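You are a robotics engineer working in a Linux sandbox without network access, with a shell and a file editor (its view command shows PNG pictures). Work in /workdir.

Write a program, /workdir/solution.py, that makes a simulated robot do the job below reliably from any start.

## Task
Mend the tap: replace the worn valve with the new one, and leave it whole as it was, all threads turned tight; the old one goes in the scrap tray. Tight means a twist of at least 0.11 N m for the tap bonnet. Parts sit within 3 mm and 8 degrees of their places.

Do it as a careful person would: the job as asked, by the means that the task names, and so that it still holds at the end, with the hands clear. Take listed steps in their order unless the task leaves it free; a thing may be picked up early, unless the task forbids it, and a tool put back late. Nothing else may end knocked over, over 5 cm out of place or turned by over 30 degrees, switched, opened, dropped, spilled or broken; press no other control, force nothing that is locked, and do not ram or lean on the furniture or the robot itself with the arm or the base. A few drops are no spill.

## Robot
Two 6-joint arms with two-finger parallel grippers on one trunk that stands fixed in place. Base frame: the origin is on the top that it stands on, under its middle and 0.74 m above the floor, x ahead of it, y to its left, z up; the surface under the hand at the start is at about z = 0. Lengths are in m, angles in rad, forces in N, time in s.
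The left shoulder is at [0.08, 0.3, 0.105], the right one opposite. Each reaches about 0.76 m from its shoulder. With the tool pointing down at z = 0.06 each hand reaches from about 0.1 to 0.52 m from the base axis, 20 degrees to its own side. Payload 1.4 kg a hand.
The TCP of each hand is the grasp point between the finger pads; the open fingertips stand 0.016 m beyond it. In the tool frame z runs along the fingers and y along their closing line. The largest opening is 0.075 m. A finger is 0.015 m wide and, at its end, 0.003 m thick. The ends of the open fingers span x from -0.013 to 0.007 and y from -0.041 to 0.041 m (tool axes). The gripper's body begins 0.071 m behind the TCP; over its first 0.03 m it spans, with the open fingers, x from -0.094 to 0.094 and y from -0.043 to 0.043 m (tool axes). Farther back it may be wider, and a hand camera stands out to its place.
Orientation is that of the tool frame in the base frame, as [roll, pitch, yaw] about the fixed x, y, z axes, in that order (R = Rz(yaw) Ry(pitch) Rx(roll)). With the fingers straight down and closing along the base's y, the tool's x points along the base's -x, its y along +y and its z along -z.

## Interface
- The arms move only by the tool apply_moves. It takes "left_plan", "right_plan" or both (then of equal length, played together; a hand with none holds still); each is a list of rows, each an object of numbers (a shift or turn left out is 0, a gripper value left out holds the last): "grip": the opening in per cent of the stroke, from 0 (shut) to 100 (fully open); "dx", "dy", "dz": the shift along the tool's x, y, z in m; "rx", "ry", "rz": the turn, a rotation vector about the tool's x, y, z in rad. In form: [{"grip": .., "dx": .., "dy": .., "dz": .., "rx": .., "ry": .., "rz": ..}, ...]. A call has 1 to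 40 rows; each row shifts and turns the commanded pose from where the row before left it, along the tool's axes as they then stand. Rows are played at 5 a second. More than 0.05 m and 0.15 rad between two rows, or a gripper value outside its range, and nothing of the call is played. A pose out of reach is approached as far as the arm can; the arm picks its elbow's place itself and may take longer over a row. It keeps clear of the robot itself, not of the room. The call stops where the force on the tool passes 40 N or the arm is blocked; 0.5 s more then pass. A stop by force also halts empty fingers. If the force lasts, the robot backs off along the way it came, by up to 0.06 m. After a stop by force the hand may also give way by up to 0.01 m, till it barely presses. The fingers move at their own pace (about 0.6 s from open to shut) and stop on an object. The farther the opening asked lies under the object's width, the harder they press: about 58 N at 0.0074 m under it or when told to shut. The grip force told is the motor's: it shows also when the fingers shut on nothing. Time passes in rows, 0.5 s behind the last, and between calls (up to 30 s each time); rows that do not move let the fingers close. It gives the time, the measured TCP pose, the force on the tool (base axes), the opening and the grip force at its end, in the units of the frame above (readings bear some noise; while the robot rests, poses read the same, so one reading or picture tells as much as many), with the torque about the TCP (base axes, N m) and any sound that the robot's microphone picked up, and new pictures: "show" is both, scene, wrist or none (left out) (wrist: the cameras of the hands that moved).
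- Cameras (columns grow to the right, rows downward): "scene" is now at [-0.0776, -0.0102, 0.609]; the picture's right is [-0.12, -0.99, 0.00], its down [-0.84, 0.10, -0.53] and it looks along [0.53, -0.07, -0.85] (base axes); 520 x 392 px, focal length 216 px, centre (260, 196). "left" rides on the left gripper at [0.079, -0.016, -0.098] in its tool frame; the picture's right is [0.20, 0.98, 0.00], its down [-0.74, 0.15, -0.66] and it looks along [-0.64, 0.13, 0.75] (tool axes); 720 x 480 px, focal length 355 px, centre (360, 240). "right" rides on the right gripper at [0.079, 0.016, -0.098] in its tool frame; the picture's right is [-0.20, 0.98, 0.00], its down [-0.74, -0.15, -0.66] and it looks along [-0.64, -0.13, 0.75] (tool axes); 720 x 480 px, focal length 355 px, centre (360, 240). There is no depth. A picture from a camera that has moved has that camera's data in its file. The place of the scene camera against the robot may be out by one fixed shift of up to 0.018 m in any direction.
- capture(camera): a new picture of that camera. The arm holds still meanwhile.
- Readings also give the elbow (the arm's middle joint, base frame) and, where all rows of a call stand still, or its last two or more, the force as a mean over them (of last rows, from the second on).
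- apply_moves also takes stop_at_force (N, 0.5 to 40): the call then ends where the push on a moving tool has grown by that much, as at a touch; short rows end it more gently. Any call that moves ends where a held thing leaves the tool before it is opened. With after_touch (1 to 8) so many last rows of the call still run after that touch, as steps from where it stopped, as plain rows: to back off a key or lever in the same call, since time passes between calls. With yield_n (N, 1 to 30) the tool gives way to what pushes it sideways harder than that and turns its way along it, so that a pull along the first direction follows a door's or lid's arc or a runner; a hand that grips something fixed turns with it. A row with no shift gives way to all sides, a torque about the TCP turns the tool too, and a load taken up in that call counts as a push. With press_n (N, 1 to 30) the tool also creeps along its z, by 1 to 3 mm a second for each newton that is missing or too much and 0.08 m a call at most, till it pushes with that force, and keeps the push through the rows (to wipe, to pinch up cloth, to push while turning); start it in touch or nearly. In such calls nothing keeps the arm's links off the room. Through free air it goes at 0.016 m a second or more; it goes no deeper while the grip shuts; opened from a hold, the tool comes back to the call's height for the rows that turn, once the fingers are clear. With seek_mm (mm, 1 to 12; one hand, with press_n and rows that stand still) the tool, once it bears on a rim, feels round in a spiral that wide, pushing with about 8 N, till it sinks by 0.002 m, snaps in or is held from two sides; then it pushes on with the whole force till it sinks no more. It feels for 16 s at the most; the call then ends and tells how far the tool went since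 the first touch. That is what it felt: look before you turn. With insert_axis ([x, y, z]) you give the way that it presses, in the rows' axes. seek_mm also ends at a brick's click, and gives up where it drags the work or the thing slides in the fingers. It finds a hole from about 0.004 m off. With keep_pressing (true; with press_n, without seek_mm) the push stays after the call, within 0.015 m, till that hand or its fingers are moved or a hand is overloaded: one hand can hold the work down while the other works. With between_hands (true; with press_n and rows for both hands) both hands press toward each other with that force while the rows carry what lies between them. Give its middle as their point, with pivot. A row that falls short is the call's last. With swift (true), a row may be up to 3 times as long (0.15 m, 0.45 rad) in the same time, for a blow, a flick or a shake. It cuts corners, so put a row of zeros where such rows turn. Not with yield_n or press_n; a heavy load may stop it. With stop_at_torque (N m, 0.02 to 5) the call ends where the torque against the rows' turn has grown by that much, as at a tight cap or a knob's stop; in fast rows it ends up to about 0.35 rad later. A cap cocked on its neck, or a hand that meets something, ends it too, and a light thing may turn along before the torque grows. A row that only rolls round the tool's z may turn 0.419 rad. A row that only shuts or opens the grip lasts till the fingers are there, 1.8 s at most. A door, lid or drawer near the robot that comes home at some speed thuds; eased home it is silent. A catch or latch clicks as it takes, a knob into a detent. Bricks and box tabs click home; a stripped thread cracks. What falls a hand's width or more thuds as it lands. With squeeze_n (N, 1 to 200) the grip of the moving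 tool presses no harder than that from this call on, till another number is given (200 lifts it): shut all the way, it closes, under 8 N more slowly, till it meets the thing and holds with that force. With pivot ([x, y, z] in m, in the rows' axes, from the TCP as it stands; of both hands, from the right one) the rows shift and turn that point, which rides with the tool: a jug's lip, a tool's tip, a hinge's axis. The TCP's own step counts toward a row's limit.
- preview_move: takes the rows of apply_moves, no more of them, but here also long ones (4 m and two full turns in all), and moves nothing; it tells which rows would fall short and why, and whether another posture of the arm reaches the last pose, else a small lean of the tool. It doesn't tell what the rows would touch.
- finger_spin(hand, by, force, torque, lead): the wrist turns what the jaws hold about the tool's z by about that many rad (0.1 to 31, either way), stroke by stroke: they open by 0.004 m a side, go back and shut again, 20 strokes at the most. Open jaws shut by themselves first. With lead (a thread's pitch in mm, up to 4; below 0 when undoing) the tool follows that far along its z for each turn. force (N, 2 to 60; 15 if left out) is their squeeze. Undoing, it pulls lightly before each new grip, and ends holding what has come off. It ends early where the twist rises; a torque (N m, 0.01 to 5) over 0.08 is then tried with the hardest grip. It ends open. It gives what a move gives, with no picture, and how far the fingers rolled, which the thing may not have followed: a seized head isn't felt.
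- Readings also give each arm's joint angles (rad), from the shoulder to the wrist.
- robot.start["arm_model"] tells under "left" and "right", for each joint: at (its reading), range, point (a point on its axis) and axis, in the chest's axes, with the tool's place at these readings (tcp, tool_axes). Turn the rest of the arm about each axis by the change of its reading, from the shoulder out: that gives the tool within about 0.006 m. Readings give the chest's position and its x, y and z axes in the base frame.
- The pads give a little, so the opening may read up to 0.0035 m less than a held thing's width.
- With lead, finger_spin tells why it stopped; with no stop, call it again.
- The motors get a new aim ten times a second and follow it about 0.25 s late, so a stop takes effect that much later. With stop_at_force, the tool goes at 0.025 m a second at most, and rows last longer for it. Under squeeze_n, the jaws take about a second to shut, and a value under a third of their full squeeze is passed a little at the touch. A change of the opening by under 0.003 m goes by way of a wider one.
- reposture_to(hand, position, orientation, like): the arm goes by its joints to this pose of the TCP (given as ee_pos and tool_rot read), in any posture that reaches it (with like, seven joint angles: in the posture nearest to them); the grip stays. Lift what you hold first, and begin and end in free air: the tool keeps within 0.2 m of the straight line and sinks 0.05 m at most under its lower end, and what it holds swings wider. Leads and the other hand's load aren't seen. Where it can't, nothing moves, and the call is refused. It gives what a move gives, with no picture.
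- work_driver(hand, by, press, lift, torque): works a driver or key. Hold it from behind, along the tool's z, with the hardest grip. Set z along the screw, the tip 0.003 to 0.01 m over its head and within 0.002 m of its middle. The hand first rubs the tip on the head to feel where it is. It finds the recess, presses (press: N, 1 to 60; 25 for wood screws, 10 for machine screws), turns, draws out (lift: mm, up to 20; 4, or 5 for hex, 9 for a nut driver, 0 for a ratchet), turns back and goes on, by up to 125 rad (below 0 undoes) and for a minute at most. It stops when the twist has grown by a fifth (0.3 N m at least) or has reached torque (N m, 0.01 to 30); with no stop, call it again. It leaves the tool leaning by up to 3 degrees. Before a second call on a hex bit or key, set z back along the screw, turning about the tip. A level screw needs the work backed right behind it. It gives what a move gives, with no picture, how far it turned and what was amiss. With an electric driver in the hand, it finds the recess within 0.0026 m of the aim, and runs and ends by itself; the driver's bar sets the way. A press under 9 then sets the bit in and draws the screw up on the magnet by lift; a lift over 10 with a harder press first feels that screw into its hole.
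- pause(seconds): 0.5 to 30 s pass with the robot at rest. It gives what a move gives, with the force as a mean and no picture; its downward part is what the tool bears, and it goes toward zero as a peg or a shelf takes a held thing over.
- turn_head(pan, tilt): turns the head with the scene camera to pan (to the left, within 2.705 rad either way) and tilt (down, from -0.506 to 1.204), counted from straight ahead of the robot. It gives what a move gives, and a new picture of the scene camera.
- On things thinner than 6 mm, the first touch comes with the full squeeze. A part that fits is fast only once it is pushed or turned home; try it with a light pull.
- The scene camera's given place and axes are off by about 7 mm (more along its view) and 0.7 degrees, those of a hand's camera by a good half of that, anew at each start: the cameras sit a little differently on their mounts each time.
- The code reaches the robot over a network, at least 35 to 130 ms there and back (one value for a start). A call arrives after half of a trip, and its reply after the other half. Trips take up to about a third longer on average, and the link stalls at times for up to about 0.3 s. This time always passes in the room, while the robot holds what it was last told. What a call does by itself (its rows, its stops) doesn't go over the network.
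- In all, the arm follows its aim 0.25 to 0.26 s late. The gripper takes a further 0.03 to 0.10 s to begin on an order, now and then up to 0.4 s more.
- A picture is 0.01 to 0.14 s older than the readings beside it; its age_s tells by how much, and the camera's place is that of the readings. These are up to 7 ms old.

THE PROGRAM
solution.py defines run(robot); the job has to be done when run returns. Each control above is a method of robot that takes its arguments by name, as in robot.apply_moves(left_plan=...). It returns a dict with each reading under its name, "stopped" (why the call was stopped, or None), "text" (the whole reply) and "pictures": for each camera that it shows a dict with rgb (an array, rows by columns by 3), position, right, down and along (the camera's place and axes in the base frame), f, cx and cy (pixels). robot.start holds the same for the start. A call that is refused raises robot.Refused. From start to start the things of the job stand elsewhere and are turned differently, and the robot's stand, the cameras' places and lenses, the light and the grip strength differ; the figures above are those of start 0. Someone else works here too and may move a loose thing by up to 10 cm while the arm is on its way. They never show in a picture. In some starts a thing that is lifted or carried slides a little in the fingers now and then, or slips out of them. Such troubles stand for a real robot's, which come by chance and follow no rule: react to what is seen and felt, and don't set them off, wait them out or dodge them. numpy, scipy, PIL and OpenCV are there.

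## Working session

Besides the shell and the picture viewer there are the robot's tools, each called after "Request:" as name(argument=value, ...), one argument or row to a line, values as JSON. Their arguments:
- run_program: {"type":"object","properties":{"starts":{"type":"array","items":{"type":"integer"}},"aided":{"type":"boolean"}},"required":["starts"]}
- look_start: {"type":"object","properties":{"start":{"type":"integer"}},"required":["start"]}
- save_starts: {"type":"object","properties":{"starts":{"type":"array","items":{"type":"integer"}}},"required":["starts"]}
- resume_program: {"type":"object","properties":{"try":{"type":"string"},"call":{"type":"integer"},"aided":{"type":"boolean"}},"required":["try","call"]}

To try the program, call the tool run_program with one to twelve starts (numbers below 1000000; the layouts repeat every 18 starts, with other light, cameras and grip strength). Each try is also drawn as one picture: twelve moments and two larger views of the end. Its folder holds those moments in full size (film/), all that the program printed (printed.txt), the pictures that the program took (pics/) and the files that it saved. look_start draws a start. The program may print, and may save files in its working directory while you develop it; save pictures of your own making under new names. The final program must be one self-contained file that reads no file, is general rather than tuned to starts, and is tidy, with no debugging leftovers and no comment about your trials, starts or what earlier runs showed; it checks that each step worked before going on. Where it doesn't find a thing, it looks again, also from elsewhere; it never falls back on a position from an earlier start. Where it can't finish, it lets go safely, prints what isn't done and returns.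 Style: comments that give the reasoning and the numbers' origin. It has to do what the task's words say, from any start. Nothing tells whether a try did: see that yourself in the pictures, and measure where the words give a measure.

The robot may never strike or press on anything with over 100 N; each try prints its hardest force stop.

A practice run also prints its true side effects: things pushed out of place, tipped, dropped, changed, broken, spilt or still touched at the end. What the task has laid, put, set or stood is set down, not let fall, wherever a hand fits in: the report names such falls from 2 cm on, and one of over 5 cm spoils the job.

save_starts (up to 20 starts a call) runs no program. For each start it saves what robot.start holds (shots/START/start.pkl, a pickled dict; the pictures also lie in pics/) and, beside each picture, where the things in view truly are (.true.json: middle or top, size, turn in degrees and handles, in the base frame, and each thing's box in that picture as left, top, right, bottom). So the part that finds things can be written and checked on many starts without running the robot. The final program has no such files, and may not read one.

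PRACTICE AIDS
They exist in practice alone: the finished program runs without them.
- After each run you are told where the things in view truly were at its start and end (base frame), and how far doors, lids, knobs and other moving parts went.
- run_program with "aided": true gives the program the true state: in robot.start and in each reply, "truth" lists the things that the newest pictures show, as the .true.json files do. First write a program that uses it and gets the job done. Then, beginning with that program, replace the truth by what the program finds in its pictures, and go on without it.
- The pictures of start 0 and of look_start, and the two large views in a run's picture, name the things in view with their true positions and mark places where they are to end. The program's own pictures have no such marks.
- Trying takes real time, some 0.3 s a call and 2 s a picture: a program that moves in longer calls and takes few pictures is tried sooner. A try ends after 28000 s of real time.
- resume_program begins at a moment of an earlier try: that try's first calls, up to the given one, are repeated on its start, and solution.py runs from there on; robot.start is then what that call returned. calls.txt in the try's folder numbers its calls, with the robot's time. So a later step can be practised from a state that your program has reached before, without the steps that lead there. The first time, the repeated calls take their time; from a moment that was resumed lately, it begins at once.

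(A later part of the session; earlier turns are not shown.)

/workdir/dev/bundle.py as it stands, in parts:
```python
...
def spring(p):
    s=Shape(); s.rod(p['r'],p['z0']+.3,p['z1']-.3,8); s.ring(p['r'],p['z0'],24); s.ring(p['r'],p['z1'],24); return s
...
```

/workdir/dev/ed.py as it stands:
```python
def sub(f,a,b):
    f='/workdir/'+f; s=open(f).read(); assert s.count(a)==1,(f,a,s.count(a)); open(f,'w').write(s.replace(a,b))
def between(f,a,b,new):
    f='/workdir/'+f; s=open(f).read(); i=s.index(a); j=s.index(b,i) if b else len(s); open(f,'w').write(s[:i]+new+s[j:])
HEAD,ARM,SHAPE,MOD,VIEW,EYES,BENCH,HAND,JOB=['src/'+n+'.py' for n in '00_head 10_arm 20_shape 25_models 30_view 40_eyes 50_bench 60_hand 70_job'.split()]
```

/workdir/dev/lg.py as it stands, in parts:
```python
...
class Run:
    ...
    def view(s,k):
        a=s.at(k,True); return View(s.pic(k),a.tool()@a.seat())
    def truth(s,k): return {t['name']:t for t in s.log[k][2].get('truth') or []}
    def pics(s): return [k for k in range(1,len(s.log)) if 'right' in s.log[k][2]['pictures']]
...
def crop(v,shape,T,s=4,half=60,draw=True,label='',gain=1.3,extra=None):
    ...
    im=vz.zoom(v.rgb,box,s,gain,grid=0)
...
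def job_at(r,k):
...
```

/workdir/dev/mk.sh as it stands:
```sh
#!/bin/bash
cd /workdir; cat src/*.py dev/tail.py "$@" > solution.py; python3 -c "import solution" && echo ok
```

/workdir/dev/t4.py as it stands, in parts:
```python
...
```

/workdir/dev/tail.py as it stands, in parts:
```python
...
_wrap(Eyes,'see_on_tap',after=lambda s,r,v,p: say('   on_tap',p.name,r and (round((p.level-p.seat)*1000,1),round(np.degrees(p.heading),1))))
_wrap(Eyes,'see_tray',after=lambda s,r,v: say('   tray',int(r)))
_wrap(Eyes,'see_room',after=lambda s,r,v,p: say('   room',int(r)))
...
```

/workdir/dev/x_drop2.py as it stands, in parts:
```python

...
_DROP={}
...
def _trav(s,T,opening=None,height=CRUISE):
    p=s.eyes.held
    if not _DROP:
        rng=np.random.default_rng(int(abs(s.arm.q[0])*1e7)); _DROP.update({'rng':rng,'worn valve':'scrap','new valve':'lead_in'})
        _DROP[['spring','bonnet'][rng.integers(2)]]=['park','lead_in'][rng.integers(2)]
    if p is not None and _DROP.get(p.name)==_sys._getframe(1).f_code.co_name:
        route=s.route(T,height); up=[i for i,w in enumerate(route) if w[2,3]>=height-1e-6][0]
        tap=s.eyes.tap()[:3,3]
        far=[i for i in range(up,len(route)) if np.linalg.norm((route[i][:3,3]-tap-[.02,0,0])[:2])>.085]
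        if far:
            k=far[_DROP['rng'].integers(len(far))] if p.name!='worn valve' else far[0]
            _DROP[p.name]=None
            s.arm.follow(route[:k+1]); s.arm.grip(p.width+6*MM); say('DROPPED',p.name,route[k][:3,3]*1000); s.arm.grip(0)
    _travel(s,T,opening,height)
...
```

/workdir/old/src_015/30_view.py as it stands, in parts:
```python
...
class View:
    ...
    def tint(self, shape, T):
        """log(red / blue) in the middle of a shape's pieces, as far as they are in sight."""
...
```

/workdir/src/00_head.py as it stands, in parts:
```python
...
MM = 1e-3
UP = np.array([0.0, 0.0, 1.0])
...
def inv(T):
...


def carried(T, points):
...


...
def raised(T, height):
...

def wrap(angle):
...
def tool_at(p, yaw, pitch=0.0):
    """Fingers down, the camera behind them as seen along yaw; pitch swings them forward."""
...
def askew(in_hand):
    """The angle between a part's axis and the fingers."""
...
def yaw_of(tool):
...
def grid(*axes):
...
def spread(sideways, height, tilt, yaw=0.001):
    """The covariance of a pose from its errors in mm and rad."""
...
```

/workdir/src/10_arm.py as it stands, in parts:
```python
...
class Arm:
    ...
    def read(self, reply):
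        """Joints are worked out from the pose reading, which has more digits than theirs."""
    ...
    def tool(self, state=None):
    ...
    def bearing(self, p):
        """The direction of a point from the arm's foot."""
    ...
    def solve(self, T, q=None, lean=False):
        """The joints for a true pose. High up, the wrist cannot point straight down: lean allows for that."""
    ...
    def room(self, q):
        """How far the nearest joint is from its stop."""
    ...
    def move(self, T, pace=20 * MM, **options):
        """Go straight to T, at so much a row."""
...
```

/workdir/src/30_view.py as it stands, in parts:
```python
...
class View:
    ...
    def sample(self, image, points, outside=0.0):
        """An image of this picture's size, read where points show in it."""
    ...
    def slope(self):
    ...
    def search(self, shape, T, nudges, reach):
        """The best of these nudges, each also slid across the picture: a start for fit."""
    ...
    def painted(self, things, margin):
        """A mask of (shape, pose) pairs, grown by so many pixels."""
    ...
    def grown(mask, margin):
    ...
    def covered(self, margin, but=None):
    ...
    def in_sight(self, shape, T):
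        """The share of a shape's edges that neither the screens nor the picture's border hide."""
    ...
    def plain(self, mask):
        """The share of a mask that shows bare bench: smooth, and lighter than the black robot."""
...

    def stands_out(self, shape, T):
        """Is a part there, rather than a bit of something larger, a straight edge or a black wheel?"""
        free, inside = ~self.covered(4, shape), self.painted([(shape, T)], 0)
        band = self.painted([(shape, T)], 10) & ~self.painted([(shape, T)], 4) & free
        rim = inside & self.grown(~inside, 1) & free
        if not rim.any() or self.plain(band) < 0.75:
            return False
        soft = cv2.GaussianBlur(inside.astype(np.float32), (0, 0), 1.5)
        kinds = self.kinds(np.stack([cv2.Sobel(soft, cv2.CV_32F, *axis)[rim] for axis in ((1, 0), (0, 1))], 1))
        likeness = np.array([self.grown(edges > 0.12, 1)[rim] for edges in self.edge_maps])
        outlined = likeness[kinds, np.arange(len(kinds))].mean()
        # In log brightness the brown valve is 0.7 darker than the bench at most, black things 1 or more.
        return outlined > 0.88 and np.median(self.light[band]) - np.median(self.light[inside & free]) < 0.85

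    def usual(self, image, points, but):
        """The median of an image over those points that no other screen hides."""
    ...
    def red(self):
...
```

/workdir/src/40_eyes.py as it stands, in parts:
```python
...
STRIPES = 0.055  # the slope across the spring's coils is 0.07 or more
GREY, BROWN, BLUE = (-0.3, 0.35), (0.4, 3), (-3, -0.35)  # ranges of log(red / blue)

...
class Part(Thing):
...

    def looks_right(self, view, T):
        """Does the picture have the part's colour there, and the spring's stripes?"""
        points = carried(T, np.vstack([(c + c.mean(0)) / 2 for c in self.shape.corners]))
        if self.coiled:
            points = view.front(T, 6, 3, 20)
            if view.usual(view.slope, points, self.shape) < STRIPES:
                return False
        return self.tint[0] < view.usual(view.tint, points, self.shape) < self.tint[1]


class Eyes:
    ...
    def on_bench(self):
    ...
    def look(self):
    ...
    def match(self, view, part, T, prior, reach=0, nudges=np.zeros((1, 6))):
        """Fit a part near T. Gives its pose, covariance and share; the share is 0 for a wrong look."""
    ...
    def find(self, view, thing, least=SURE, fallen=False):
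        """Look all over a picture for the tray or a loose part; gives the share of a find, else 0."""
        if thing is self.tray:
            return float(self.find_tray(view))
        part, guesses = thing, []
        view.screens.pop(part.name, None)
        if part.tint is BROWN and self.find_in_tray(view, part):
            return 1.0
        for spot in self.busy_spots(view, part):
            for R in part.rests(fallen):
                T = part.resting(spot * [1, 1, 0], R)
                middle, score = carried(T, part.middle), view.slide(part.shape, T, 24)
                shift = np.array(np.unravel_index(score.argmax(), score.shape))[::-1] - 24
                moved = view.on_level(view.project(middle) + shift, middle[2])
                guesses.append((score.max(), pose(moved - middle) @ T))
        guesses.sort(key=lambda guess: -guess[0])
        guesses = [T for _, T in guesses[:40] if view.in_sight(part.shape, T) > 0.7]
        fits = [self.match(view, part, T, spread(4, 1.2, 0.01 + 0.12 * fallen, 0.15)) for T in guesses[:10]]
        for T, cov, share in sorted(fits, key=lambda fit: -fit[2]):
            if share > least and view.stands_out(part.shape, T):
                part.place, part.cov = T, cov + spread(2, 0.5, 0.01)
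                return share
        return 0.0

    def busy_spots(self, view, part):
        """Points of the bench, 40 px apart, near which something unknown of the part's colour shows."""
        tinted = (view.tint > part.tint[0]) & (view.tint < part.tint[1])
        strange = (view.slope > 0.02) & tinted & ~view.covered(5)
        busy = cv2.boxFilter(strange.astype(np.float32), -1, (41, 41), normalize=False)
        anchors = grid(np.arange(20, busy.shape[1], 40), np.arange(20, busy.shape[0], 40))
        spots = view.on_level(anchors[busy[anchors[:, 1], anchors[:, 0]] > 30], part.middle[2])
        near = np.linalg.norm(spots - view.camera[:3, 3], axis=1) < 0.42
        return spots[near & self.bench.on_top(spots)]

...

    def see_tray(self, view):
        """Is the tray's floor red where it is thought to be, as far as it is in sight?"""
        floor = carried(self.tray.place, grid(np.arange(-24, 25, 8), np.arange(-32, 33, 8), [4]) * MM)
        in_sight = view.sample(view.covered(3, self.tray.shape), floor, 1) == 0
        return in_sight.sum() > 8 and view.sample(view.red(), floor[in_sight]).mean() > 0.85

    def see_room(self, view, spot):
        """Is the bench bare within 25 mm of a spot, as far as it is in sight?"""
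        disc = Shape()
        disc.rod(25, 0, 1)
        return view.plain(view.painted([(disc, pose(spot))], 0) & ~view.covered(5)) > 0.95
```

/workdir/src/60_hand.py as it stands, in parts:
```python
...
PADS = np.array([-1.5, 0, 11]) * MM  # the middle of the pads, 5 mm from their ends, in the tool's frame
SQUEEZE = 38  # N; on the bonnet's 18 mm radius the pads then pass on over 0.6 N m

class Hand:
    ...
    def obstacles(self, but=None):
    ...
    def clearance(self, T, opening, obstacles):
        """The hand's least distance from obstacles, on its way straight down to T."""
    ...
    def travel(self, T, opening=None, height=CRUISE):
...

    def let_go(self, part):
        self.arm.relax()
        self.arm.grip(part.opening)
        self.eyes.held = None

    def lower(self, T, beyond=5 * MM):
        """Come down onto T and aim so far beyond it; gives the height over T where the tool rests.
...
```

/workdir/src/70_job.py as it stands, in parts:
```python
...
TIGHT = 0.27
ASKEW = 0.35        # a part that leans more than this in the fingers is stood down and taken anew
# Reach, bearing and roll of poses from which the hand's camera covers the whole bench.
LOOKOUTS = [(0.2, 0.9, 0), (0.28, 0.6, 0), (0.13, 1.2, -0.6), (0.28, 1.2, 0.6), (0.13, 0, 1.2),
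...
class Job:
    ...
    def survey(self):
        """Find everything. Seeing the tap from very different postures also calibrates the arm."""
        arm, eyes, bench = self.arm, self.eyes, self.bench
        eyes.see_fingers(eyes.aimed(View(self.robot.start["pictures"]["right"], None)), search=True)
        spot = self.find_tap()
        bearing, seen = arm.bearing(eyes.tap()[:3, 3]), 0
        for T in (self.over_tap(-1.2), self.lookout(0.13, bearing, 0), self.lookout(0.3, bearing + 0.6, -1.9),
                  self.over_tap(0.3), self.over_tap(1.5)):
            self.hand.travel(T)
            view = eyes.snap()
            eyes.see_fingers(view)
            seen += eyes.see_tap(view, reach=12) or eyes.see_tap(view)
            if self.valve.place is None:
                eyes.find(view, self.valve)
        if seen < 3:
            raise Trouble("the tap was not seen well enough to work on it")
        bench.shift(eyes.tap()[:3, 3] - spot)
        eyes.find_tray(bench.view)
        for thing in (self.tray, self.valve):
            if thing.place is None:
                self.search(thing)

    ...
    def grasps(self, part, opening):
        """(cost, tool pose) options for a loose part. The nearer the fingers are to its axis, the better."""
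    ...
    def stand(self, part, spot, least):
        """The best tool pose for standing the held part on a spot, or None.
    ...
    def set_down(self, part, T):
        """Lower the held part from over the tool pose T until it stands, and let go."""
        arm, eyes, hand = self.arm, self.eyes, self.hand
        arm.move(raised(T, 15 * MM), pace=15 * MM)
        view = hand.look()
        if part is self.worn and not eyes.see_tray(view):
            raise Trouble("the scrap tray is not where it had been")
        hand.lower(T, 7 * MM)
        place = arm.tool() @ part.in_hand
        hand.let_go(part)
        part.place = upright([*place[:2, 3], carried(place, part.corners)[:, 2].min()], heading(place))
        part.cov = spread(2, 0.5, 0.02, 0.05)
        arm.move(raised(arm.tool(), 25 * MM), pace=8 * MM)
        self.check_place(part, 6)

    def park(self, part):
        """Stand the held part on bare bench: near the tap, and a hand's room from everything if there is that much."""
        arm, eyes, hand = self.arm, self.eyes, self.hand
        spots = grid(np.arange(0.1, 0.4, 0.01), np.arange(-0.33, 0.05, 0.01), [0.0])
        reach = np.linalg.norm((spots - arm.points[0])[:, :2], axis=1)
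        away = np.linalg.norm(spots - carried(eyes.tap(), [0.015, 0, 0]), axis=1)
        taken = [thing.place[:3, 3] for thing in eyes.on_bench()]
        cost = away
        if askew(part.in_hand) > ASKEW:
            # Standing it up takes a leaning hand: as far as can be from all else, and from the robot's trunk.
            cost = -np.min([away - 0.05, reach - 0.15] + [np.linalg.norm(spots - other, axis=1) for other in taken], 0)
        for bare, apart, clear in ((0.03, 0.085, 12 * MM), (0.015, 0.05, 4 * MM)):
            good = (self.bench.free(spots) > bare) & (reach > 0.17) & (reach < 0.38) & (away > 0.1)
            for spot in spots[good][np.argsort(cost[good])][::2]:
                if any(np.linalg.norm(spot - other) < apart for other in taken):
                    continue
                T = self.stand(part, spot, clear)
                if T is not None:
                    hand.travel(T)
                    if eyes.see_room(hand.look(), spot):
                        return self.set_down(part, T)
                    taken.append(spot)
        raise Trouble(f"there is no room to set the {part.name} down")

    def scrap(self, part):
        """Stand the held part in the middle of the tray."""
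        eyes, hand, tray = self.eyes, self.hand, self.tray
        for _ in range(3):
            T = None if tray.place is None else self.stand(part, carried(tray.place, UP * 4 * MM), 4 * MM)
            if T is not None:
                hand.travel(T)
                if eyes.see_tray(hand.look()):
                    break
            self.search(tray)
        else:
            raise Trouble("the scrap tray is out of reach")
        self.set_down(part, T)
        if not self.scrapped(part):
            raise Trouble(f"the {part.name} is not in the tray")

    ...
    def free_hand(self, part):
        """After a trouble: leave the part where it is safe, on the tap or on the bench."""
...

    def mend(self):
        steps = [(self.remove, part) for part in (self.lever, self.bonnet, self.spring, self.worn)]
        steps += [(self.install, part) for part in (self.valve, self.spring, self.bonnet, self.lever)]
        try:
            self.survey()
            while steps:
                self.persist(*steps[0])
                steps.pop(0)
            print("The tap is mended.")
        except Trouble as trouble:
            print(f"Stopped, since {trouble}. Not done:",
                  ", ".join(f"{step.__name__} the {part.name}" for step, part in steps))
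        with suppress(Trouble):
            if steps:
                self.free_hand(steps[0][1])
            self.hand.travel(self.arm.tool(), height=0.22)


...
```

```bash
cd /workdir && cat > /tmp/d.py <<'EOF'
exec(open('/workdir/dev/lg.py').read())
ims=[]
r=Run('023_start37')
def at(k,p,T,lab): 
    j,v=job_at(r,k); ims.append(crop(v,p.shape,T,3,50,label=lab))
for k in (125,207,253,264,301,334):
    j,v=job_at(r,k); p=j.spring; T=r.log[k+1][3]['places']['spring']; at(k,p,T,f'{k}')
for k in (232,278):
    j,v=job_at(r,k); p=j.spring; T=r.log[k+1][3]['places']['spring']
    kk=max([q for q in r.pics() if k-21<q<=k],key=lambda q:(lambda j,v:(v.screens.pop('spring',None),j.eyes.match(v,p,T,spread(1,1,.01))[2])[1])(*job_at(r,q))); at(kk,p,T,f'{kk} L')
print([(k,r.truth(k)['valve spring']['centre'],r.truth(k)['valve spring'].get('tilt')) for k in r.pics() if 'valve spring' in r.truth(k) and k>96][::4])
r=Run('023_start39')
for k in (167,169,198,227):
    j,v=job_at(r,k); p=j.worn; at(k,p,p.place,f'{k}')
    pts=carried(p.place, np.vstack([(c + c.mean(0)) / 2 for c in p.shape.corners])); print(k,v.usual(v.tint,pts,p.shape))
cv2.imwrite('/tmp/a.png',np.vstack([np.hstack(ims[i:i+4]) for i in range(0,12,4)])[...,::-1])
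EOF
python3 /tmp/d.py
```

```text
[(103, [0.457, -0.01, 0.007], 90), (115, [0.457, -0.01, 0.007], 90), (143, [0.457, -0.01, 0.007], 90), (162, [0.457, -0.01, 0.007], 90), (183, [0.457, -0.01, 0.007], 90), (193, [0.457, -0.01, 0.007], 90), (222, [0.457, -0.01, 0.007], 90), (237, [0.457, -0.01, 0.007], 90), (245, [0.457, -0.01, 0.007], 90), (264, [0.457, -0.01, 0.007], 90), (272, [0.457, -0.01, 0.007], 90), (293, [0.457, -0.01, 0.007], 90), (308, [0.457, -0.01, 0.007], 90), (319, [0.193, 0.037, 0.141], 157)]
167 0.50636613
169 0.3197446
198 0.34637845
227 0.34924555
```

View /tmp/a.png

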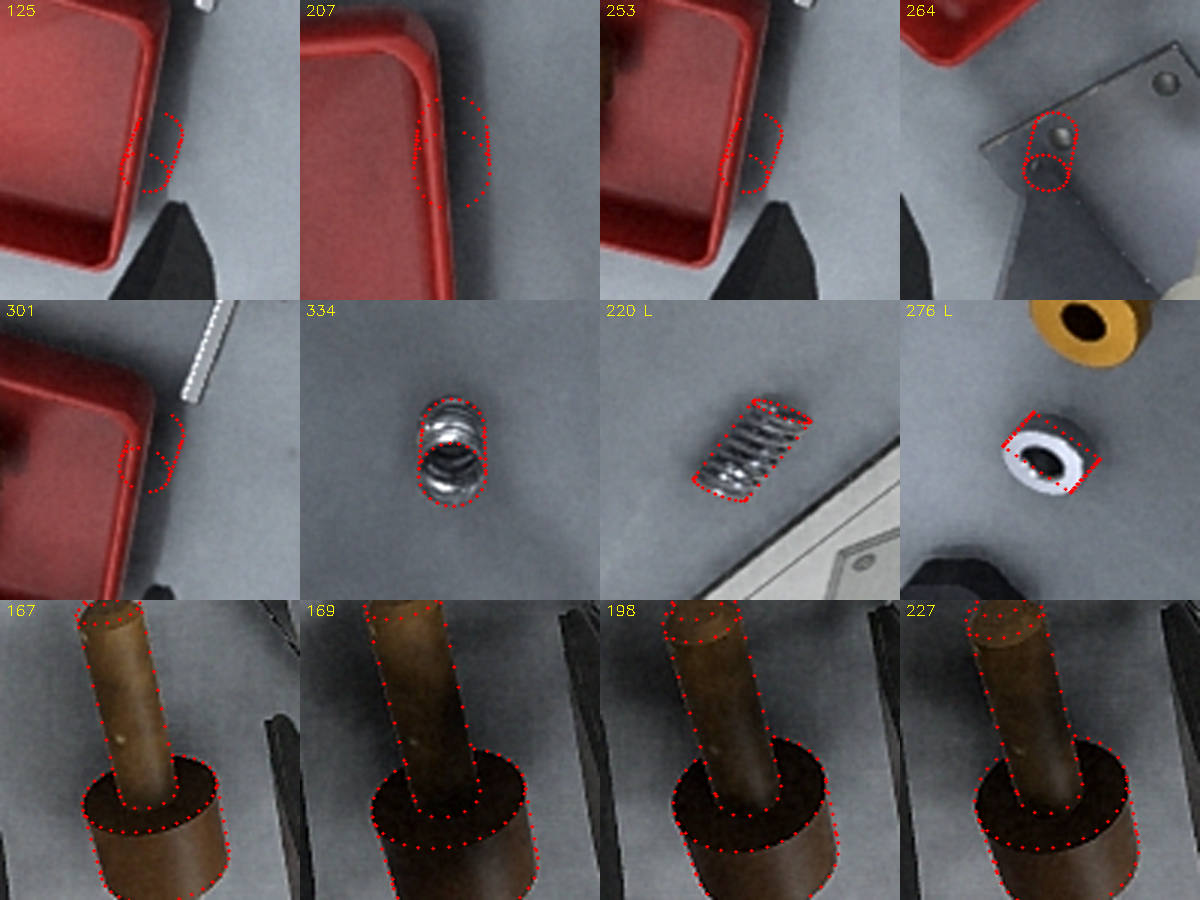

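```bash
cd /workdir && cat > /tmp/d.py <<'EOF'
exec(open('/workdir/dev/lg.py').read())
np.set_printoptions(precision=3)
def feats(v,p,T):
    m=v.painted([(p.shape,T)],0); m=m&~v.grown(~m,1)
    hid=v.painted([v.screens['fingers']],1); m2=m&~hid
    return [np.percentile(v.slope[m2],q) for q in (25,50)] if m2.sum()>20 else [np.nan]*2
tr=[];tn=[]
for d in sorted(glob.glob('runs/01[89]_start*')):
    r=Run(d[5:]); a=[];b=[]
    ks=[k for k in r.pics() if 'places' in r.log[k][3]]
    for k in ks:
        i=r.log[k][3]
        if 'spring' in i['places'] or 'new valve' in i['places'] or (i['held'] and i['held'][0]=='spring'):
            j,v=job_at(r,k)
            T=i['places'].get('spring'); 
            if T is not None and v.in_sight(j.spring.shape,T)>.9 and np.linalg.norm(T[:3,3]-v.camera[:3,3])<.42:
                t=r.truth(k).get('valve spring')
                if t and np.linalg.norm(np.array(t['centre'][:2])-T[:2,3])<.025: a.append(feats(v,j.spring,T))
            T=i['places'].get('new valve'); p=j.valve
            if T is not None and v.in_sight(p.shape,T)>.9: b.append(v.usual(v.tint,carried(T, np.vstack([(c + c.mean(0)) / 2 for c in p.shape.corners])),p.shape))
    print(d[5:],len(a),np.nanmin(a,0),np.nanmedian(a,0),'white tint max %.2f'%np.nanmax(b))
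r=Run('023_start37')
for k in (125,207,253,264,301,303):
    j,v=job_at(r,k); print(k,np.array(feats(v,j.spring,r.log[k+1][3]['places']['spring'])))
for k,kk in ((232,220),(278,276)):
    j,v=job_at(r,kk); print(kk,np.array(feats(v,j.spring,r.log[k+1][3]['places']['spring'])))
EOF
python3 /tmp/d.py
```

```text
018_start10 9 [0.054 0.089] [0.075 0.128] white tint max 0.01
018_start11 13 [0.062 0.141] [0.089 0.165] white tint max 0.05
018_start12 4 [0.065 0.111] [0.072 0.127] white tint max -0.07
018_start13 4 [0.075 0.124] [0.079 0.141] white tint max 0.02
018_start14 10 [0.042 0.07 ] [0.058 0.103] white tint max 0.01
018_start15 12 [0.051 0.084] [0.06  0.095] white tint max -0.00
018_start16 4 [0.061 0.106] [0.067 0.115] white tint max -0.04
018_start4 4 [0.059 0.103] [0.068 0.128] white tint max -0.07
019_start17 10 [0.033 0.056] [0.045 0.075] white tint max -0.02
019_start18 8 [0.055 0.093] [0.064 0.11 ] white tint max 0.01
019_start19 7 [0.044 0.071] [0.051 0.095] white tint max -0.02
019_start20 6 [0.038 0.073] [0.054 0.1  ] white tint max -0.02
019_start21 9 [0.051 0.083] [0.061 0.106] white tint max -0.01
019_start22 8 [0.049 0.085] [0.056 0.101] white tint max -0.04
019_start23 6 [0.011 0.047] [0.04  0.077] white tint max -0.07
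019_start24 9 [0.059 0.096] [0.065 0.109] white tint max 0.02
019_start25 8 [0.071 0.133] [0.079 0.137] white tint max 0.02
019_start26 11 [0.051 0.084] [0.072 0.123] white tint max -0.04
019_start27 9 [0.048 0.082] [0.058 0.098] white tint max 0.05
019_start28 11 [0.046 0.088] [0.064 0.118] white tint max -0.00
125 [0.049 0.073]
207 [0.052 0.071]
253 [0.051 0.079]
264 [0.026 0.045]
301 [0.066 0.09 ]
303 [nan nan]
220 [0.081 0.125]
276 [0.049 0.149]
```

```bash
cd /workdir && cat > /tmp/e.py <<'EOF'
exec(open('/workdir/dev/ed.py').read())
sub(EYES,'(-0.3, 0.35), (0.4, 3), (-3, -0.35)','(-0.3, 0.2), (0.2, 3), (-3, -0.35)')
EOF
cat > /tmp/d.py <<'EOF'
exec(open('/workdir/dev/lg.py').read())
np.set_printoptions(precision=2)
RG={'spring':(-.3,.2),'bonnet':(-.3,.2),'new valve':(-.3,.2),'worn valve':(.2,3),'lever':(-3,-.35)}
TN={'bonnet':'tap bonnet','spring':'valve spring','new valve':'new valve','worn valve':'worn valve','lever':'tap lever'}
def pur(v,p,T):
    m=v.painted([(p.shape,T)],0); m=m&~v.grown(~m,2); lo,hi=RG[p.name]
    return ((v.tint>lo)&(v.tint<hi))[m].mean()
A={n:[] for n in RG}; M={n:[] for n in RG}
for d in sorted(glob.glob('runs/01[89]_start*')):
    r=Run(d[5:])
    for k in r.pics()[::2]:
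        i=r.log[k][3]
        if not i.get('places'): continue
        j,v=job_at(r,k)
        for p in j.eyes.parts:
            T=p.place; t=r.truth(k).get(TN[p.name])
            if T is None or t is None or v.in_sight(p.shape,T)<.95 or np.linalg.norm(T[:3,3]-v.camera[:3,3])>.42 or np.linalg.norm(np.array(t['centre'][:2])-T[:2,3])>.025: continue
            A[p.name].append(pur(v,p,T)); M[p.name].append(v.usual(v.tint,carried(T, np.vstack([(c + c.mean(0)) / 2 for c in p.shape.corners])),p.shape))
for n in A: print(n,len(A[n]),np.percentile(A[n],[0,2,5,20,50]),'median tint range',np.nanmin(M[n]).round(2),np.nanmax(M[n]).round(2))
r=Run('023_start37')
for k in (125,207,253,264,301):
    j,v=job_at(r,k); print(k,pur(v,j.spring,r.log[k+1][3]['places']['spring']))
EOF
python3 /tmp/d.py
```

```text
spring 86 [0.98 0.99 1.   1.   1.  ] median tint range -0.13 0.02
bonnet 110 [1. 1. 1. 1. 1.] median tint range -0.05 0.08
new valve 108 [1. 1. 1. 1. 1.] median tint range -0.12 0.04
worn valve 104 [0.57 0.7  1.   1.   1.  ] median tint range 0.57 0.86
lever 169 [0.54 0.65 0.89 0.98 0.99] median tint range -1.33 -0.35
125 0.7016806722689075
207 0.5867346938775511
253 0.7235772357723578
264 1.0
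301 0.623574144486692
```

```bash
cd /workdir && cat > /tmp/e.py <<'EOF'
exec(open('/workdir/dev/ed.py').read())
sub(EYES,'GREY, BROWN, BLUE = (-0.3, 0.35), (0.4, 3), (-3, -0.35)  # ranges of log(red / blue)',
'''# Ranges of log(red / blue). White and steel stay under 0.1; brown is over 0.3 even in the hand's shadow.
GREY, BROWN, BLUE = (-0.3, 0.3), (0.22, 3), (-3, -0.35)''')
sub(EYES,'''    def looks_right(self''','''    def coloured(self, tint):
        return (self.tint[0] < tint) & (tint < self.tint[1])

    def looks_right(self''')
sub(EYES,'return self.tint[0] < view.usual(view.tint, points, self.shape) < self.tint[1]','return self.coloured(view.usual(view.tint, points, self.shape))')
sub(EYES,'''        tinted = (view.tint > part.tint[0]) & (view.tint < part.tint[1])
        strange = (view.slope > 0.02) & tinted & ~view.covered(5)
''','''        strange = (view.slope > 0.02) & part.coloured(view.tint) & ~view.covered(5)
''')
sub(EYES,'view.stands_out(part.shape, T):','view.stands_out(part.shape, T, part.coloured(view.tint)):')
between(VIEW,'    def stands_out(','        soft = ','''    def stands_out(self, shape, T, coloured):
        """Is a part there, all of one colour, rather than a bit of something larger or a black wheel?"""
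        free, inside = ~self.covered(4, shape), self.painted([(shape, T)], 0)
        band = self.painted([(shape, T)], 10) & ~self.painted([(shape, T)], 4) & free
        rim, core = inside & self.grown(~inside, 1) & free, free & ~self.grown(~inside, 2)
        if not rim.any() or not core.any() or self.plain(band) < 0.75:
            return False
        if coloured[~self.grown(~inside, 2) & ~self.painted([self.screens["fingers"]], 2)].mean() < 0.85:
            return False
''')
sub(VIEW,'np.median(self.light[inside & free]) < 0.85','np.median(self.light[core]) < 0.85')
between(EYES,'    def see_tray(self','    def see_room(','''    def see_tray(self, view, unseen=False):
        """Is the tray's floor red where it is thought to be? unseen: the answer if too little is in sight."""
        floor = carried(self.tray.place, grid(np.arange(-24, 25, 8), np.arange(-32, 33, 8), [4]) * MM)
        in_sight = view.sample(view.covered(3, self.tray.shape), floor, 1) == 0
        return view.sample(view.red(), floor[in_sight]).mean() > 0.85 if in_sight.sum() > 8 else unseen

''')
sub(JOB,'not eyes.see_tray(view):','not eyes.see_tray(view, unseen=True):')
sub(JOB,'''        arm.move(raised(T, 15 * MM), pace=15 * MM)
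''','''        if askew(part.in_hand) > ASKEW:
            hand.travel(T)
        arm.move(raised(T, 15 * MM), pace=15 * MM)
''')
sub(JOB,'''                    hand.travel(T)
                    if eyes.see_room(hand.look(), spot):
''','''                    if eyes.see_room(hand.look_down(spot, T), spot):
''')
between(JOB,'        for _ in range(3):\n            T = None if tray','            self.search(tray)','''        for _ in range(3):
            if tray.place is not None:
                spot = carried(tray.place, UP * 4 * MM)
                T = self.stand(part, spot, 4 * MM)
                if T is not None and eyes.see_tray(hand.look_down(spot, T)):
                    break
''')
sub(HAND,'''    def let_go(self''','''    def look_down(self, spot, T):
        """A picture of a spot on the way to the tool pose T. A leaning hand would look past it."""
        leans = askew(self.eyes.held.in_hand) > ASKEW
        self.travel(tool_at(spot, yaw_of(T)) if leans else T)
        return self.look()

    def let_go(self''')
sub(JOB,'''ASKEW = 0.35        # a part that leans more than this in the fingers is stood down and taken anew
''','')
sub(HAND,'''SQUEEZE =''','''ASKEW = 0.35  # a part that leans more than this in the fingers is stood down and taken anew
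SQUEEZE =''')
sub(JOB,'''        with suppress(Trouble):
            if steps:
                self.free_hand(steps[0][1])
            self.hand.travel''','''            self.give_up(steps[0][1])
        with suppress(Trouble):
            self.hand.travel''')
sub(JOB,'''    def mend(self):''','''    def give_up(self, part):
        """Empty the hand. Failing a good spot, the part goes straight down until something bears it."""
        arm, hand = self.arm, self.hand
        with suppress(Trouble):
            self.free_hand(part)
        with suppress(Trouble):
            if self.eyes.held:
                height = carried(arm.tool() @ part.in_hand, part.corners)[:, 2].min()
                hand.lower(raised(arm.tool(), -height))
                hand.let_go(part)

    def mend(self):''')
EOF
python3 /tmp/e.py; sed -i "s/lambda s,r,v: say('   tray'/lambda s,r,v,**k: say('   tray'/" dev/tail.py
sed -i "s/if p is not None and _DROP.get(p.name)==_sys._getframe(1).f_code.co_name:/if p is not None and _DROP.get(p.name) in (_sys._getframe(1).f_code.co_name,_sys._getframe(2).f_code.co_name):/" dev/x_drop2.py
python3 dev/t4.py runs/018_start* runs/019_start* 2>&1 | awk '{printf "%s; ", substr($0,10)}'; dev/mk.sh dev/x_drop2.py
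```

```text
start10 ['new valve 0.83 0.0']; start11 ['new valve 0.85 0.0']; start12 ['new valve 0.78 0.0', 'lever 0.87 0.2']; start13 ['new valve 0.84 0.0']; start14 ['new valve 0.82 0.0']; start15 ['new valve 0.73 0.0']; start16 ['new valve 0.71 0.0']; start4 ['new valve 0.64 0.0']; start17 ['new valve 0.67 0.0']; start18 ['new valve 0.77 0.0']; start19 ['new valve 0.70 0.0', 'lever 0.92 0.0']; start20 ['new valve 0.75 0.0']; start21 ['new valve 0.78 0.0']; start22 ['new valve 0.61 0.0']; start23 ['new valve 0.70 0.0']; start24 ['new valve 0.77 0.0']; start25 ['new valve 0.85 0.0']; start26 ['new valve 0.86 0.0']; start27 ['new valve 0.69 0.0']; start28 ['new valve 0.85 0.0', 'spring 0.72 0.9']; ok
```

Request:
run_program(
  starts=[37,39,41,42],
  aided=true,
)

```text
start 37: the program ran to its end; ended at 685 s after 464 calls; force stops 1, the hardest at 40 N; side effects: tap worn was dropped, not set down; picture: runs/024_start37/film.png
truly, at the start (base frame, m): new valve middle [0.223, 0.001, 0.024], turned -145.0 degrees; tap bonnet middle [0.246, -0.21, 0.104], turned -90.0 degrees; tap lever middle [0.233, -0.21, 0.12], turned -90.0 degrees; tap scrap top [0.235, -0.337, 0.004], turned 98.0 degrees; pulley frame middle [0.376, 0.31, 0.038], turned -90.0 degrees; cover plate middle [0.486, 0.31, 0.015], turned -90.0 degrees; long spacer middle [0.261, 0.345, 0.02], turned -90.0 degrees; rubber bumper middle [0.261, 0.275, 0.009], turned -90.0 degrees; star knob middle [0.261, 0.205, 0.009], turned -90.0 degrees; scrap tray middle [0.235, -0.337, 0.013], turned 98.0 degrees; cable guard middle [0.436, 0.11, 0.02], turned -90.0 degrees; pulley wheel middle [0.346, 0.11, 0.01], turned -90.0 degrees; tap leaflet middle [0.581, -0.163,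 0.133], turned -92.0 degrees; short spacer middle [0.256, 0.135, 0.005], turned -90.0 degrees; pulley wheel middle [0.346, 0.51, 0.01], turned -90.0 degrees; pulley leaflet middle [0.665, 0.31, 0.133], turned -90.0 degrees
truly, at the end (base frame, m): tap bonnet middle [0.246, -0.21, 0.104], turned -156.0 degrees; tap lever middle [0.233, -0.21, 0.12], turned -90.0 degrees; worn valve middle [0.244, -0.329, 0.015], turned -170.0 degrees; tap scrap top [0.235, -0.337, 0.004], turned 98.0 degrees; pulley frame middle [0.376, 0.31, 0.038], turned -90.0 degrees; cover plate middle [0.486, 0.31, 0.015], turned -90.0 degrees; long spacer middle [0.261, 0.345, 0.02], turned -90.0 degrees; rubber bumper middle [0.261, 0.275, 0.009], turned -90.0 degrees; star knob middle [0.261, 0.205, 0.009], turned -90.0 degrees; cable guard middle [0.436, 0.11, 0.02], turned -90.0 degrees; pulley wheel middle [0.346, 0.11, 0.01], turned -90.0 degrees; short spacer middle [0.256, 0.135, 0.005], turned -90.0 degrees; pulley wheel middle [0.346, 0.51, 0.01], turned -90.0 degrees; scrap tray middle [0.235, -0.337, 0.013], turned 98.0 degrees; pulley leaflet middle [0.665, 0.31, 0.133], turned -90.0 degrees; brass bush middle [0.256, 0.07, 0.014], turned -90.0 degrees
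truly, parts that move: yellow mailer left inner wall turns from 90 (shut) to 0 (open) degrees: 0 at the start, 0 to 0 on the way, 0 at the end
Trying again, since the spring has left the fingers.
Trying again, since the worn valve has left the fingers.
Trying again, since the new valve has left the fingers.
Trying again, since a move ended early: stopped in row 3 (right hand): the force on the tool passed its limit at 40 N (the readings are from after the stop); the commanded pose is now the measured one.
Trying again, since the new valve is held awkwardly.
Trying again, since the new valve was not where it had been.
Trying again, since the spring was not where it had been.
The tap is mended.

start 39: the program ran to its end; ended at 583 s after 287 calls; force stops 0; side effects: tap worn was dropped, not set down; picture: runs/024_start39/film.png
truly, at the start (base frame, m): new valve middle [0.171, -0.144, 0.024], turned -166.0 degrees; tap bonnet middle [0.246, -0.16, 0.104], turned -90.0 degrees; tap lever middle [0.233, -0.16, 0.12], turned -90.0 degrees; tap scrap top [0.213, 0.002, 0.004], turned -61.0 degrees; pulley frame middle [0.376, 0.36, 0.038], turned -90.0 degrees; cover plate middle [0.486, 0.36, 0.015], turned -90.0 degrees; cable guard middle [0.436, 0.16, 0.02], turned -90.0 degrees; rubber bumper middle [0.261, 0.325, 0.009], turned -90.0 degrees; star knob middle [0.261, 0.255, 0.009], turned -90.0 degrees; pulley wheel middle [0.346, 0.16, 0.01], turned -90.0 degrees; tap leaflet middle [0.509, -0.141, 0.133], turned -75.0 degrees; long spacer middle [0.261, 0.395, 0.02], turned -90.0 degrees; short spacer middle [0.256, 0.185, 0.005], turned -90.0 degrees; brass bush middle [0.256, 0.12, 0.014], turned -90.0 degrees; yellow mailer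 left lid wing middle [0.364, -0.533, 0.002], turned to 0.0 degrees (shut 90.0, open 0.0); pulley leaflet middle [0.665, 0.36, 0.133], turned -90.0 degrees
truly, at the end (base frame, m): new valve middle [0.171, -0.144, 0.024], turned -166.0 degrees; tap bonnet middle [0.332, -0.088, 0.021], turned 10.0 degrees; tap lever middle [0.279, -0.257, 0.009], turned -90.0 degrees; worn valve middle [0.316, -0.065, 0.011], turned -88.0 degrees; tap scrap top [0.213, 0.002, 0.004], turned -61.0 degrees; pulley frame middle [0.376, 0.36, 0.038], turned -90.0 degrees; cover plate middle [0.486, 0.36, 0.015], turned -90.0 degrees; cable guard middle [0.436, 0.16, 0.02], turned -90.0 degrees; rubber bumper middle [0.261, 0.325, 0.009], turned -90.0 degrees; star knob middle [0.261, 0.255, 0.009], turned -90.0 degrees; pulley wheel middle [0.346, 0.16, 0.01], turned -90.0 degrees; long spacer middle [0.261, 0.395, 0.02], turned -90.0 degrees; short spacer middle [0.256, 0.185, 0.005], turned -90.0 degrees; brass bush middle [0.256, 0.12, 0.014], turned -90.0 degrees; pulley leaflet middle [0.665, 0.36, 0.133], turned -90.0 degrees; yellow mailer left inner wall middle [0.191, -0.453, 0.002], turned to 0.0 degrees (shut 90.0, open 0.0)
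truly, parts that move: yellow mailer left lid wing turns from 90 (shut) to 0 (open) degrees: 0 at the start, 0 to 0 on the way, 0 at the end; yellow mailer left inner wall turns from 90 (shut) to 0 (open) degrees: 0 at the start, 0 to 0 on the way, 0 at the end; yellow mailer left wall top turns from 90 (shut) to 0 (open) degrees: 0 at the start, 0 to 0 on the way, 0 at the end; yellow mailer left outer wall turns from 90 (shut) to 0 (open) degrees: -0 at the start, -0 to -0 on the way, -0 at the end
Trying again, since the spring has left the fingers.
Trying again, since the worn valve has left the fingers.
Trying again, since the worn valve is out of reach.
Trying again, since the worn valve is out of reach.
Trying again, since the worn valve is out of reach.
Trying again, since the worn valve is out of reach.
Trying again, since the worn valve is out of reach.
Stopped, since the worn valve is out of reach. Not done: remove the worn valve, install the new valve, install the spring, install the bonnet, install the lever

start 41: the program ran to its end; ended at 756 s after 501 calls; force stops 0; side effects: tap worn was dropped, not set down; picture: runs/024_start41/film.png
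truly, at the start (base frame, m): new valve middle [0.203, -0.254, 0.024], turned -31.0 degrees; tap bonnet middle [0.246, -0.16, 0.104], turned -90.0 degrees; tap lever middle [0.233, -0.16, 0.12], turned -90.0 degrees; tap scrap top [0.181, -0.073, 0.004], turned -125.0 degrees; pulley frame middle [0.376, 0.36, 0.038], turned -90.0 degrees; tap leaflet middle [0.498, -0.117, 0.133], turned -96.0 degrees; cover plate middle [0.486, 0.36, 0.015], turned -90.0 degrees; cable guard middle [0.436, 0.16, 0.02], turned -90.0 degrees; rubber bumper middle [0.261, 0.325, 0.009], turned -90.0 degrees; star knob middle [0.261, 0.255, 0.009], turned -90.0 degrees; pulley wheel middle [0.346, 0.16, 0.01], turned -90.0 degrees; long spacer middle [0.261, 0.395, 0.02], turned -90.0 degrees; short spacer middle [0.256, 0.185, 0.005], turned -90.0 degrees; brass bush middle [0.256, 0.12, 0.014], turned -90.0 degrees; pulley leaflet middle [0.665, 0.36, 0.133], turned -90.0 degrees; scrap tray middle [0.181, -0.073, 0.013], turned -125.0 degrees
truly, at the end (base frame, m): tap bonnet middle [0.246, -0.16, 0.104], turned -19.0 degrees; tap lever middle [0.233, -0.16, 0.12], turned -90.0 degrees; worn valve middle [0.194, -0.092, 0.028], turned -76.0 degrees; tap scrap top [0.181, -0.073, 0.004], turned -125.0 degrees; pulley frame middle [0.376, 0.36, 0.038], turned -90.0 degrees; cover plate middle [0.486, 0.36, 0.015], turned -90.0 degrees; cable guard middle [0.436, 0.16, 0.02], turned -90.0 degrees; rubber bumper middle [0.261, 0.325, 0.009], turned -90.0 degrees; star knob middle [0.261, 0.255, 0.009], turned -90.0 degrees; pulley wheel middle [0.346, 0.16, 0.01], turned -90.0 degrees; long spacer middle [0.261, 0.395, 0.02], turned -90.0 degrees; short spacer middle [0.256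, 0.185, 0.005], turned -90.0 degrees; scrap tray middle [0.181, -0.073, 0.013], turned -125.0 degrees; brass bush middle [0.256, 0.12, 0.014], turned -90.0 degrees; pulley leaflet middle [0.665, 0.36, 0.133], turned -90.0 degrees; tap leaflet middle [0.498, -0.117, 0.133], turned -96.0 degrees
truly, parts that move: yellow mailer left inner wall turns from 90 (shut) to 0 (open) degrees: 0 at the start, 0 to 0 on the way, 0 at the end; yellow mailer left wall top turns from 90 (shut) to 0 (open) degrees: 0 at the start, 0 to 0 on the way, 0 at the end; yellow mailer left back ear turns from 90 (shut) to 0 (open) degrees: 0 at the start, 0 to 0 on the way, 0 at the end; yellow mailer left outer wall turns from 90 (shut) to 0 (open) degrees: -0 at the start, -0 to -0 on the way, -0 at the end
Trying again, since the worn valve has left the fingers.
Trying again, since the new valve has left the fingers.
Trying again, since the new valve is held awkwardly.
Trying again, since the bonnet has left the fingers.
Trying again, since the bonnet is held awkwardly.
Trying again, since the lever was not where it had been.
The tap is mended.

start 42: the program ran to its end; ended at 591 s after 300 calls; force stops 0; side effects: tap worn was dropped, not set down; picture: runs/024_start42/film.png
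truly, at the start (base frame, m): new valve middle [0.192, -0.167, 0.024], turned 100.0 degrees; tap bonnet middle [0.246, -0.16, 0.104], turned -90.0 degrees; tap lever middle [0.233, -0.16, 0.12], turned -90.0 degrees; tap scrap top [0.15, -0.053, 0.004], turned 109.0 degrees; pulley frame middle [0.376, 0.36, 0.038], turned -90.0 degrees; cover plate middle [0.486, 0.36, 0.015], turned -90.0 degrees; cable guard middle [0.436, 0.16, 0.02], turned -90.0 degrees; rubber bumper middle [0.261, 0.325, 0.009], turned -90.0 degrees; star knob middle [0.261, 0.255, 0.009], turned -90.0 degrees; pulley wheel middle [0.346, 0.16, 0.01], turned -90.0 degrees; long spacer middle [0.261, 0.395, 0.02], turned -90.0 degrees; short spacer middle [0.256, 0.185, 0.005], turned -90.0 degrees; tap leaflet middle [0.557, -0.118, 0.133], turned -85.0 degrees; brass bush middle [0.256, 0.12, 0.014], turned -90.0 degrees; yellow mailer left lid wing middle [0.364, -0.533, 0.002], turned to 0.0 degrees (shut 90.0, open 0.0); pulley leaflet middle [0.665, 0.36, 0.133], turned -90.0 degrees
truly, at the end (base frame, m): new valve middle [0.191, -0.169, 0.024], turned 98.0 degrees; tap bonnet middle [0.292, -0.257, 0.021], turned -157.0 degrees; tap lever middle [0.319, -0.093, 0.009], turned -73.0 degrees; worn valve middle [0.208, -0.124, 0.011], turned 139.0 degrees; tap scrap top [0.15, -0.053, 0.004], turned 109.0 degrees; pulley frame middle [0.376, 0.36, 0.038], turned -90.0 degrees; cover plate middle [0.486, 0.36, 0.015], turned -90.0 degrees; cable guard middle [0.436, 0.16, 0.02], turned -90.0 degrees; rubber bumper middle [0.261, 0.325, 0.009], turned -90.0 degrees; star knob middle [0.261, 0.255, 0.009], turned -90.0 degrees; pulley wheel middle [0.346, 0.16, 0.01], turned -90.0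 degrees; long spacer middle [0.261, 0.395, 0.02], turned -90.0 degrees; short spacer middle [0.256, 0.185, 0.005], turned -90.0 degrees; brass bush middle [0.256, 0.12, 0.014], turned -90.0 degrees; yellow mailer left inner wall middle [0.191, -0.453, 0.002], turned to 0.0 degrees (shut 90.0, open 0.0); pulley leaflet middle [0.665, 0.36, 0.133], turned -90.0 degrees
truly, parts that move: yellow mailer left lid wing turns from 90 (shut) to 0 (open) degrees: 0 at the start, 0 to 0 on the way, 0 at the end; yellow mailer left inner wall turns from 90 (shut) to 0 (open) degrees: 0 at the start, 0 to 0 on the way, 0 at the end; yellow mailer left wall top turns from 90 (shut) to 0 (open) degrees: 0 at the start, 0 to 0 on the way, 0 at the end; yellow mailer left outer wall turns from 90 (shut) to 0 (open) degrees: -0 at the start, -0 to -0 on the way, -0 at the end; yellow mailer left back ear turns from 90 (shut) to 0 (open) degrees: 0 at the start, 0 to 0 on the way, 0 at the end
Trying again, since the worn valve has left the fingers.
Trying again, since the worn valve is out of reach.
Trying again, since the worn valve is out of reach.
Trying again, since the worn valve is out of reach.
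Trying again, since the worn valve is out of reach.
Trying again, since the worn valve is out of reach.
Stopped, since the worn valve is out of reach. Not done: remove the worn valve, install the new valve, install the spring, install the bonnet, install the lever
```

```bash
cd /workdir && F='cal tap\|cal fing\|find .* 0.00\|on_tap .* False\|persist\|free_hand\|see_on_tap'; grep -v "$F" runs/024_start37/log.txt | awk '/DROPPED new/{f=1} f' | cut -c1-170 | head -22
cat > /tmp/d.py <<'EOF'
exec(open('/workdir/dev/lg.py').read())
np.set_printoptions(precision=2)
r=Run('024_start37')
k=[k for k in range(1,len(r.log)) if r.log[k][2].get('stopped')][0]
for q in range(k-3,k+2):
    l=r.log[q]; print(q,l[0],l[3]['stack'][2:],l[2].get('right_ee_pos'),l[2].get('right_tool_rot'),l[2].get('right_ft_force'),l[2].get('right_ft_torque'),l[2].get('right_elbow'),l[2].get('right_joint angles'),len(l[1].get('right_plan',[])))
for name,n in (('024_start39','worn'),('024_start42','worn')):
    r=Run(name); k=r.pics()[-1]
    j,v=job_at(r,k); p=getattr(j,n); p.place=r.log[-1][3]['places'][p.name]
    print(name,p.place[:3,3]*1000,'axis',np.degrees(np.arctan2(p.place[1,2],p.place[0,2])),[t.name for t in j.eyes.on_bench() if t is not p],'tap leaflet')
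    ob=j.hand.obstacles(p); op=p.width+.009
    for c,T in sorted(j.grasps(p,op),key=lambda o:o[0])[:40:3]:
        print('  %.1f yaw %.2f askew %.2f room %.2f clear'%(c,wrap(yaw_of(T)-j.arm.bearing(T[:3,3])),askew(inv(T)@p.place),j.arm.room(j.arm.solve(T))),[round(1000*j.hand.clearance(T,op,[o])) for o in ob])
EOF
python3 /tmp/d.py
```

```text
[147] DROPPED new valve [223.9 -18.6 160. ]
[149] TROUBLE the new valve has left the fingers
[158] search new valve t=262
[178]    find new valve 0.70 [205.6 -38.9  10.4]
[178]    find new valve 0.73 [206.3 -37.1  10.3]
[178]    find new valve 0.74 [205.5 -38.2  10.6]
[178] pick_up new valve t=302
[182]    see new valve 1 0.68 [ 1.9  1.   2.6 42.4 30.6 -6. ] [207.9 -36.8  12.6]
[184]    see new valve 1 0.59 [-1.8 -0.7  1.1 29.8 15.6  3.1] [207.1 -36.4  13. ]
[185] TROUBLE a move ended early: stopped in row 3 (right hand): the force on the tool passed its limit at 40 N (the readings are from after the stop); the commanded pose
[186] pick_up new valve t=342
[190]    see new valve 1 0.66 [ 0.4 -0.   0.5  9.8  1.1  0.6] [208. -36.  13.]
[192]    see new valve 1 0.68 [-1.1 -1.2  0.8 13.1  6.7  1.5] [208.  -36.2  13.2]
[194]    see new valve 1 0.62 [-0.5 -0.7  0.5  0.7 -3.2 -0.2] [207.9 -36.4  13.5]
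[208]    trim 14 [ 0.2 -1.   0.7] [-6.8  5.8 -2.6]
[209]    close new valve 0.008 [-27.4   0.   29.9]
[211]    held 1 0.67 [-28.   -0.1  29.4] [863.5  -3.5] 
[211] lead_in new valve t=362
[211] TROUBLE the new valve is held awkwardly
[211] park new valve t=362
[214]    held 1 0.70 [-27.8  -0.1  29.5] [860.9  -3.1] 
[214]    room 1
182 capture ['install', 'pick_up', 'check_place', 'look', 'snap'] None None None None None None 0
183 apply_moves ['install', 'pick_up', 'move', 'follow', 'play'] [0.1762, -0.0637, 0.0584] [3.007, 0.742, -2.426] [-0.6, -0.2, 1.6] [-0.04, -0.02, 0.01] [0.0171, -0.4009, 0.3351] [1.169, -0.513, 0.0, 2.608, 0.311, 1.745, 0.333] 4
184 capture ['install', 'pick_up', 'check_place', 'look', 'snap'] None None None None None None 0
185 apply_moves ['install', 'pick_up', 'move', 'follow', 'play'] [0.1759, -0.0634, 0.0286] [2.958, 0.752, -2.45] [-0.4, -0.9, 2.1] [-0.05, -0.01, -0.05] [0.0179, -0.391, 0.3399] [1.145, -0.473, 0.0, 2.728, 0.126, 1.702, 0.328] 3
186 apply_moves ['free_hand', '_trav', 'travel', 'follow', 'play'] [0.1741, -0.0659, 0.1678] [2.96, 0.749, -2.442] [0.4, -0.5, -0.6] [0.03, 0.0, 0.04] [0.0088, -0.412, 0.3271] [1.143, -0.572, 0.0, 2.206, 0.75, 1.696, 0.323] 9
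024_start39 [291.8  -69.06  10.07] axis 0.5949923358271361 ['spring', 'bonnet', 'lever', 'new valve', 'scrap tray'] tap leaflet
  3.1 yaw -0.70 askew 0.95 room -0.29 clear [96, -9, 147, 75, 52, 44, -55]
  4.9 yaw -0.71 askew 1.25 room 0.12 clear [95, -9, 138, 75, 44, 35, -38]
  6.1 yaw 2.44 askew 1.25 room -0.41 clear [95, -9, 131, 61, 36, 14, -28]
  6.7 yaw -0.71 askew 1.55 room 0.46 clear [95, -7, 134, 67, 42, 21, -14]
  7.5 yaw 2.44 askew 1.05 room -0.50 clear [96, -9, 130, 66, 41, 19, -48]
024_start42 [222.42 -98.02   9.81] axis -128.80429099023328 ['spring', 'bonnet', 'lever', 'new valve', 'scrap tray'] tap leaflet
  2.1 yaw 0.00 askew 0.84 room 0.23 clear [146, 58, 71, 2, 27, 4, 238]
  3.9 yaw 0.00 askew 1.14 room 0.50 clear [131, 58, 58, 8, 22, -3, 227]
  4.8 yaw -3.14 askew 1.04 room -1.14 clear [153, 58, 80, -3, 31, 12, 237]
  5.7 yaw 0.00 askew 1.44 room 0.76 clear [127, 59, 47, 12, 17, -1, 202]
  6.6 yaw -3.14 askew 1.34 room -1.13 clear [144, 59, 70, -1, 26, -1, 234]
  7.8 yaw -3.14 askew 1.54 room -1.13 clear [141, 59, 65, 0, 24, 0, 213]
```

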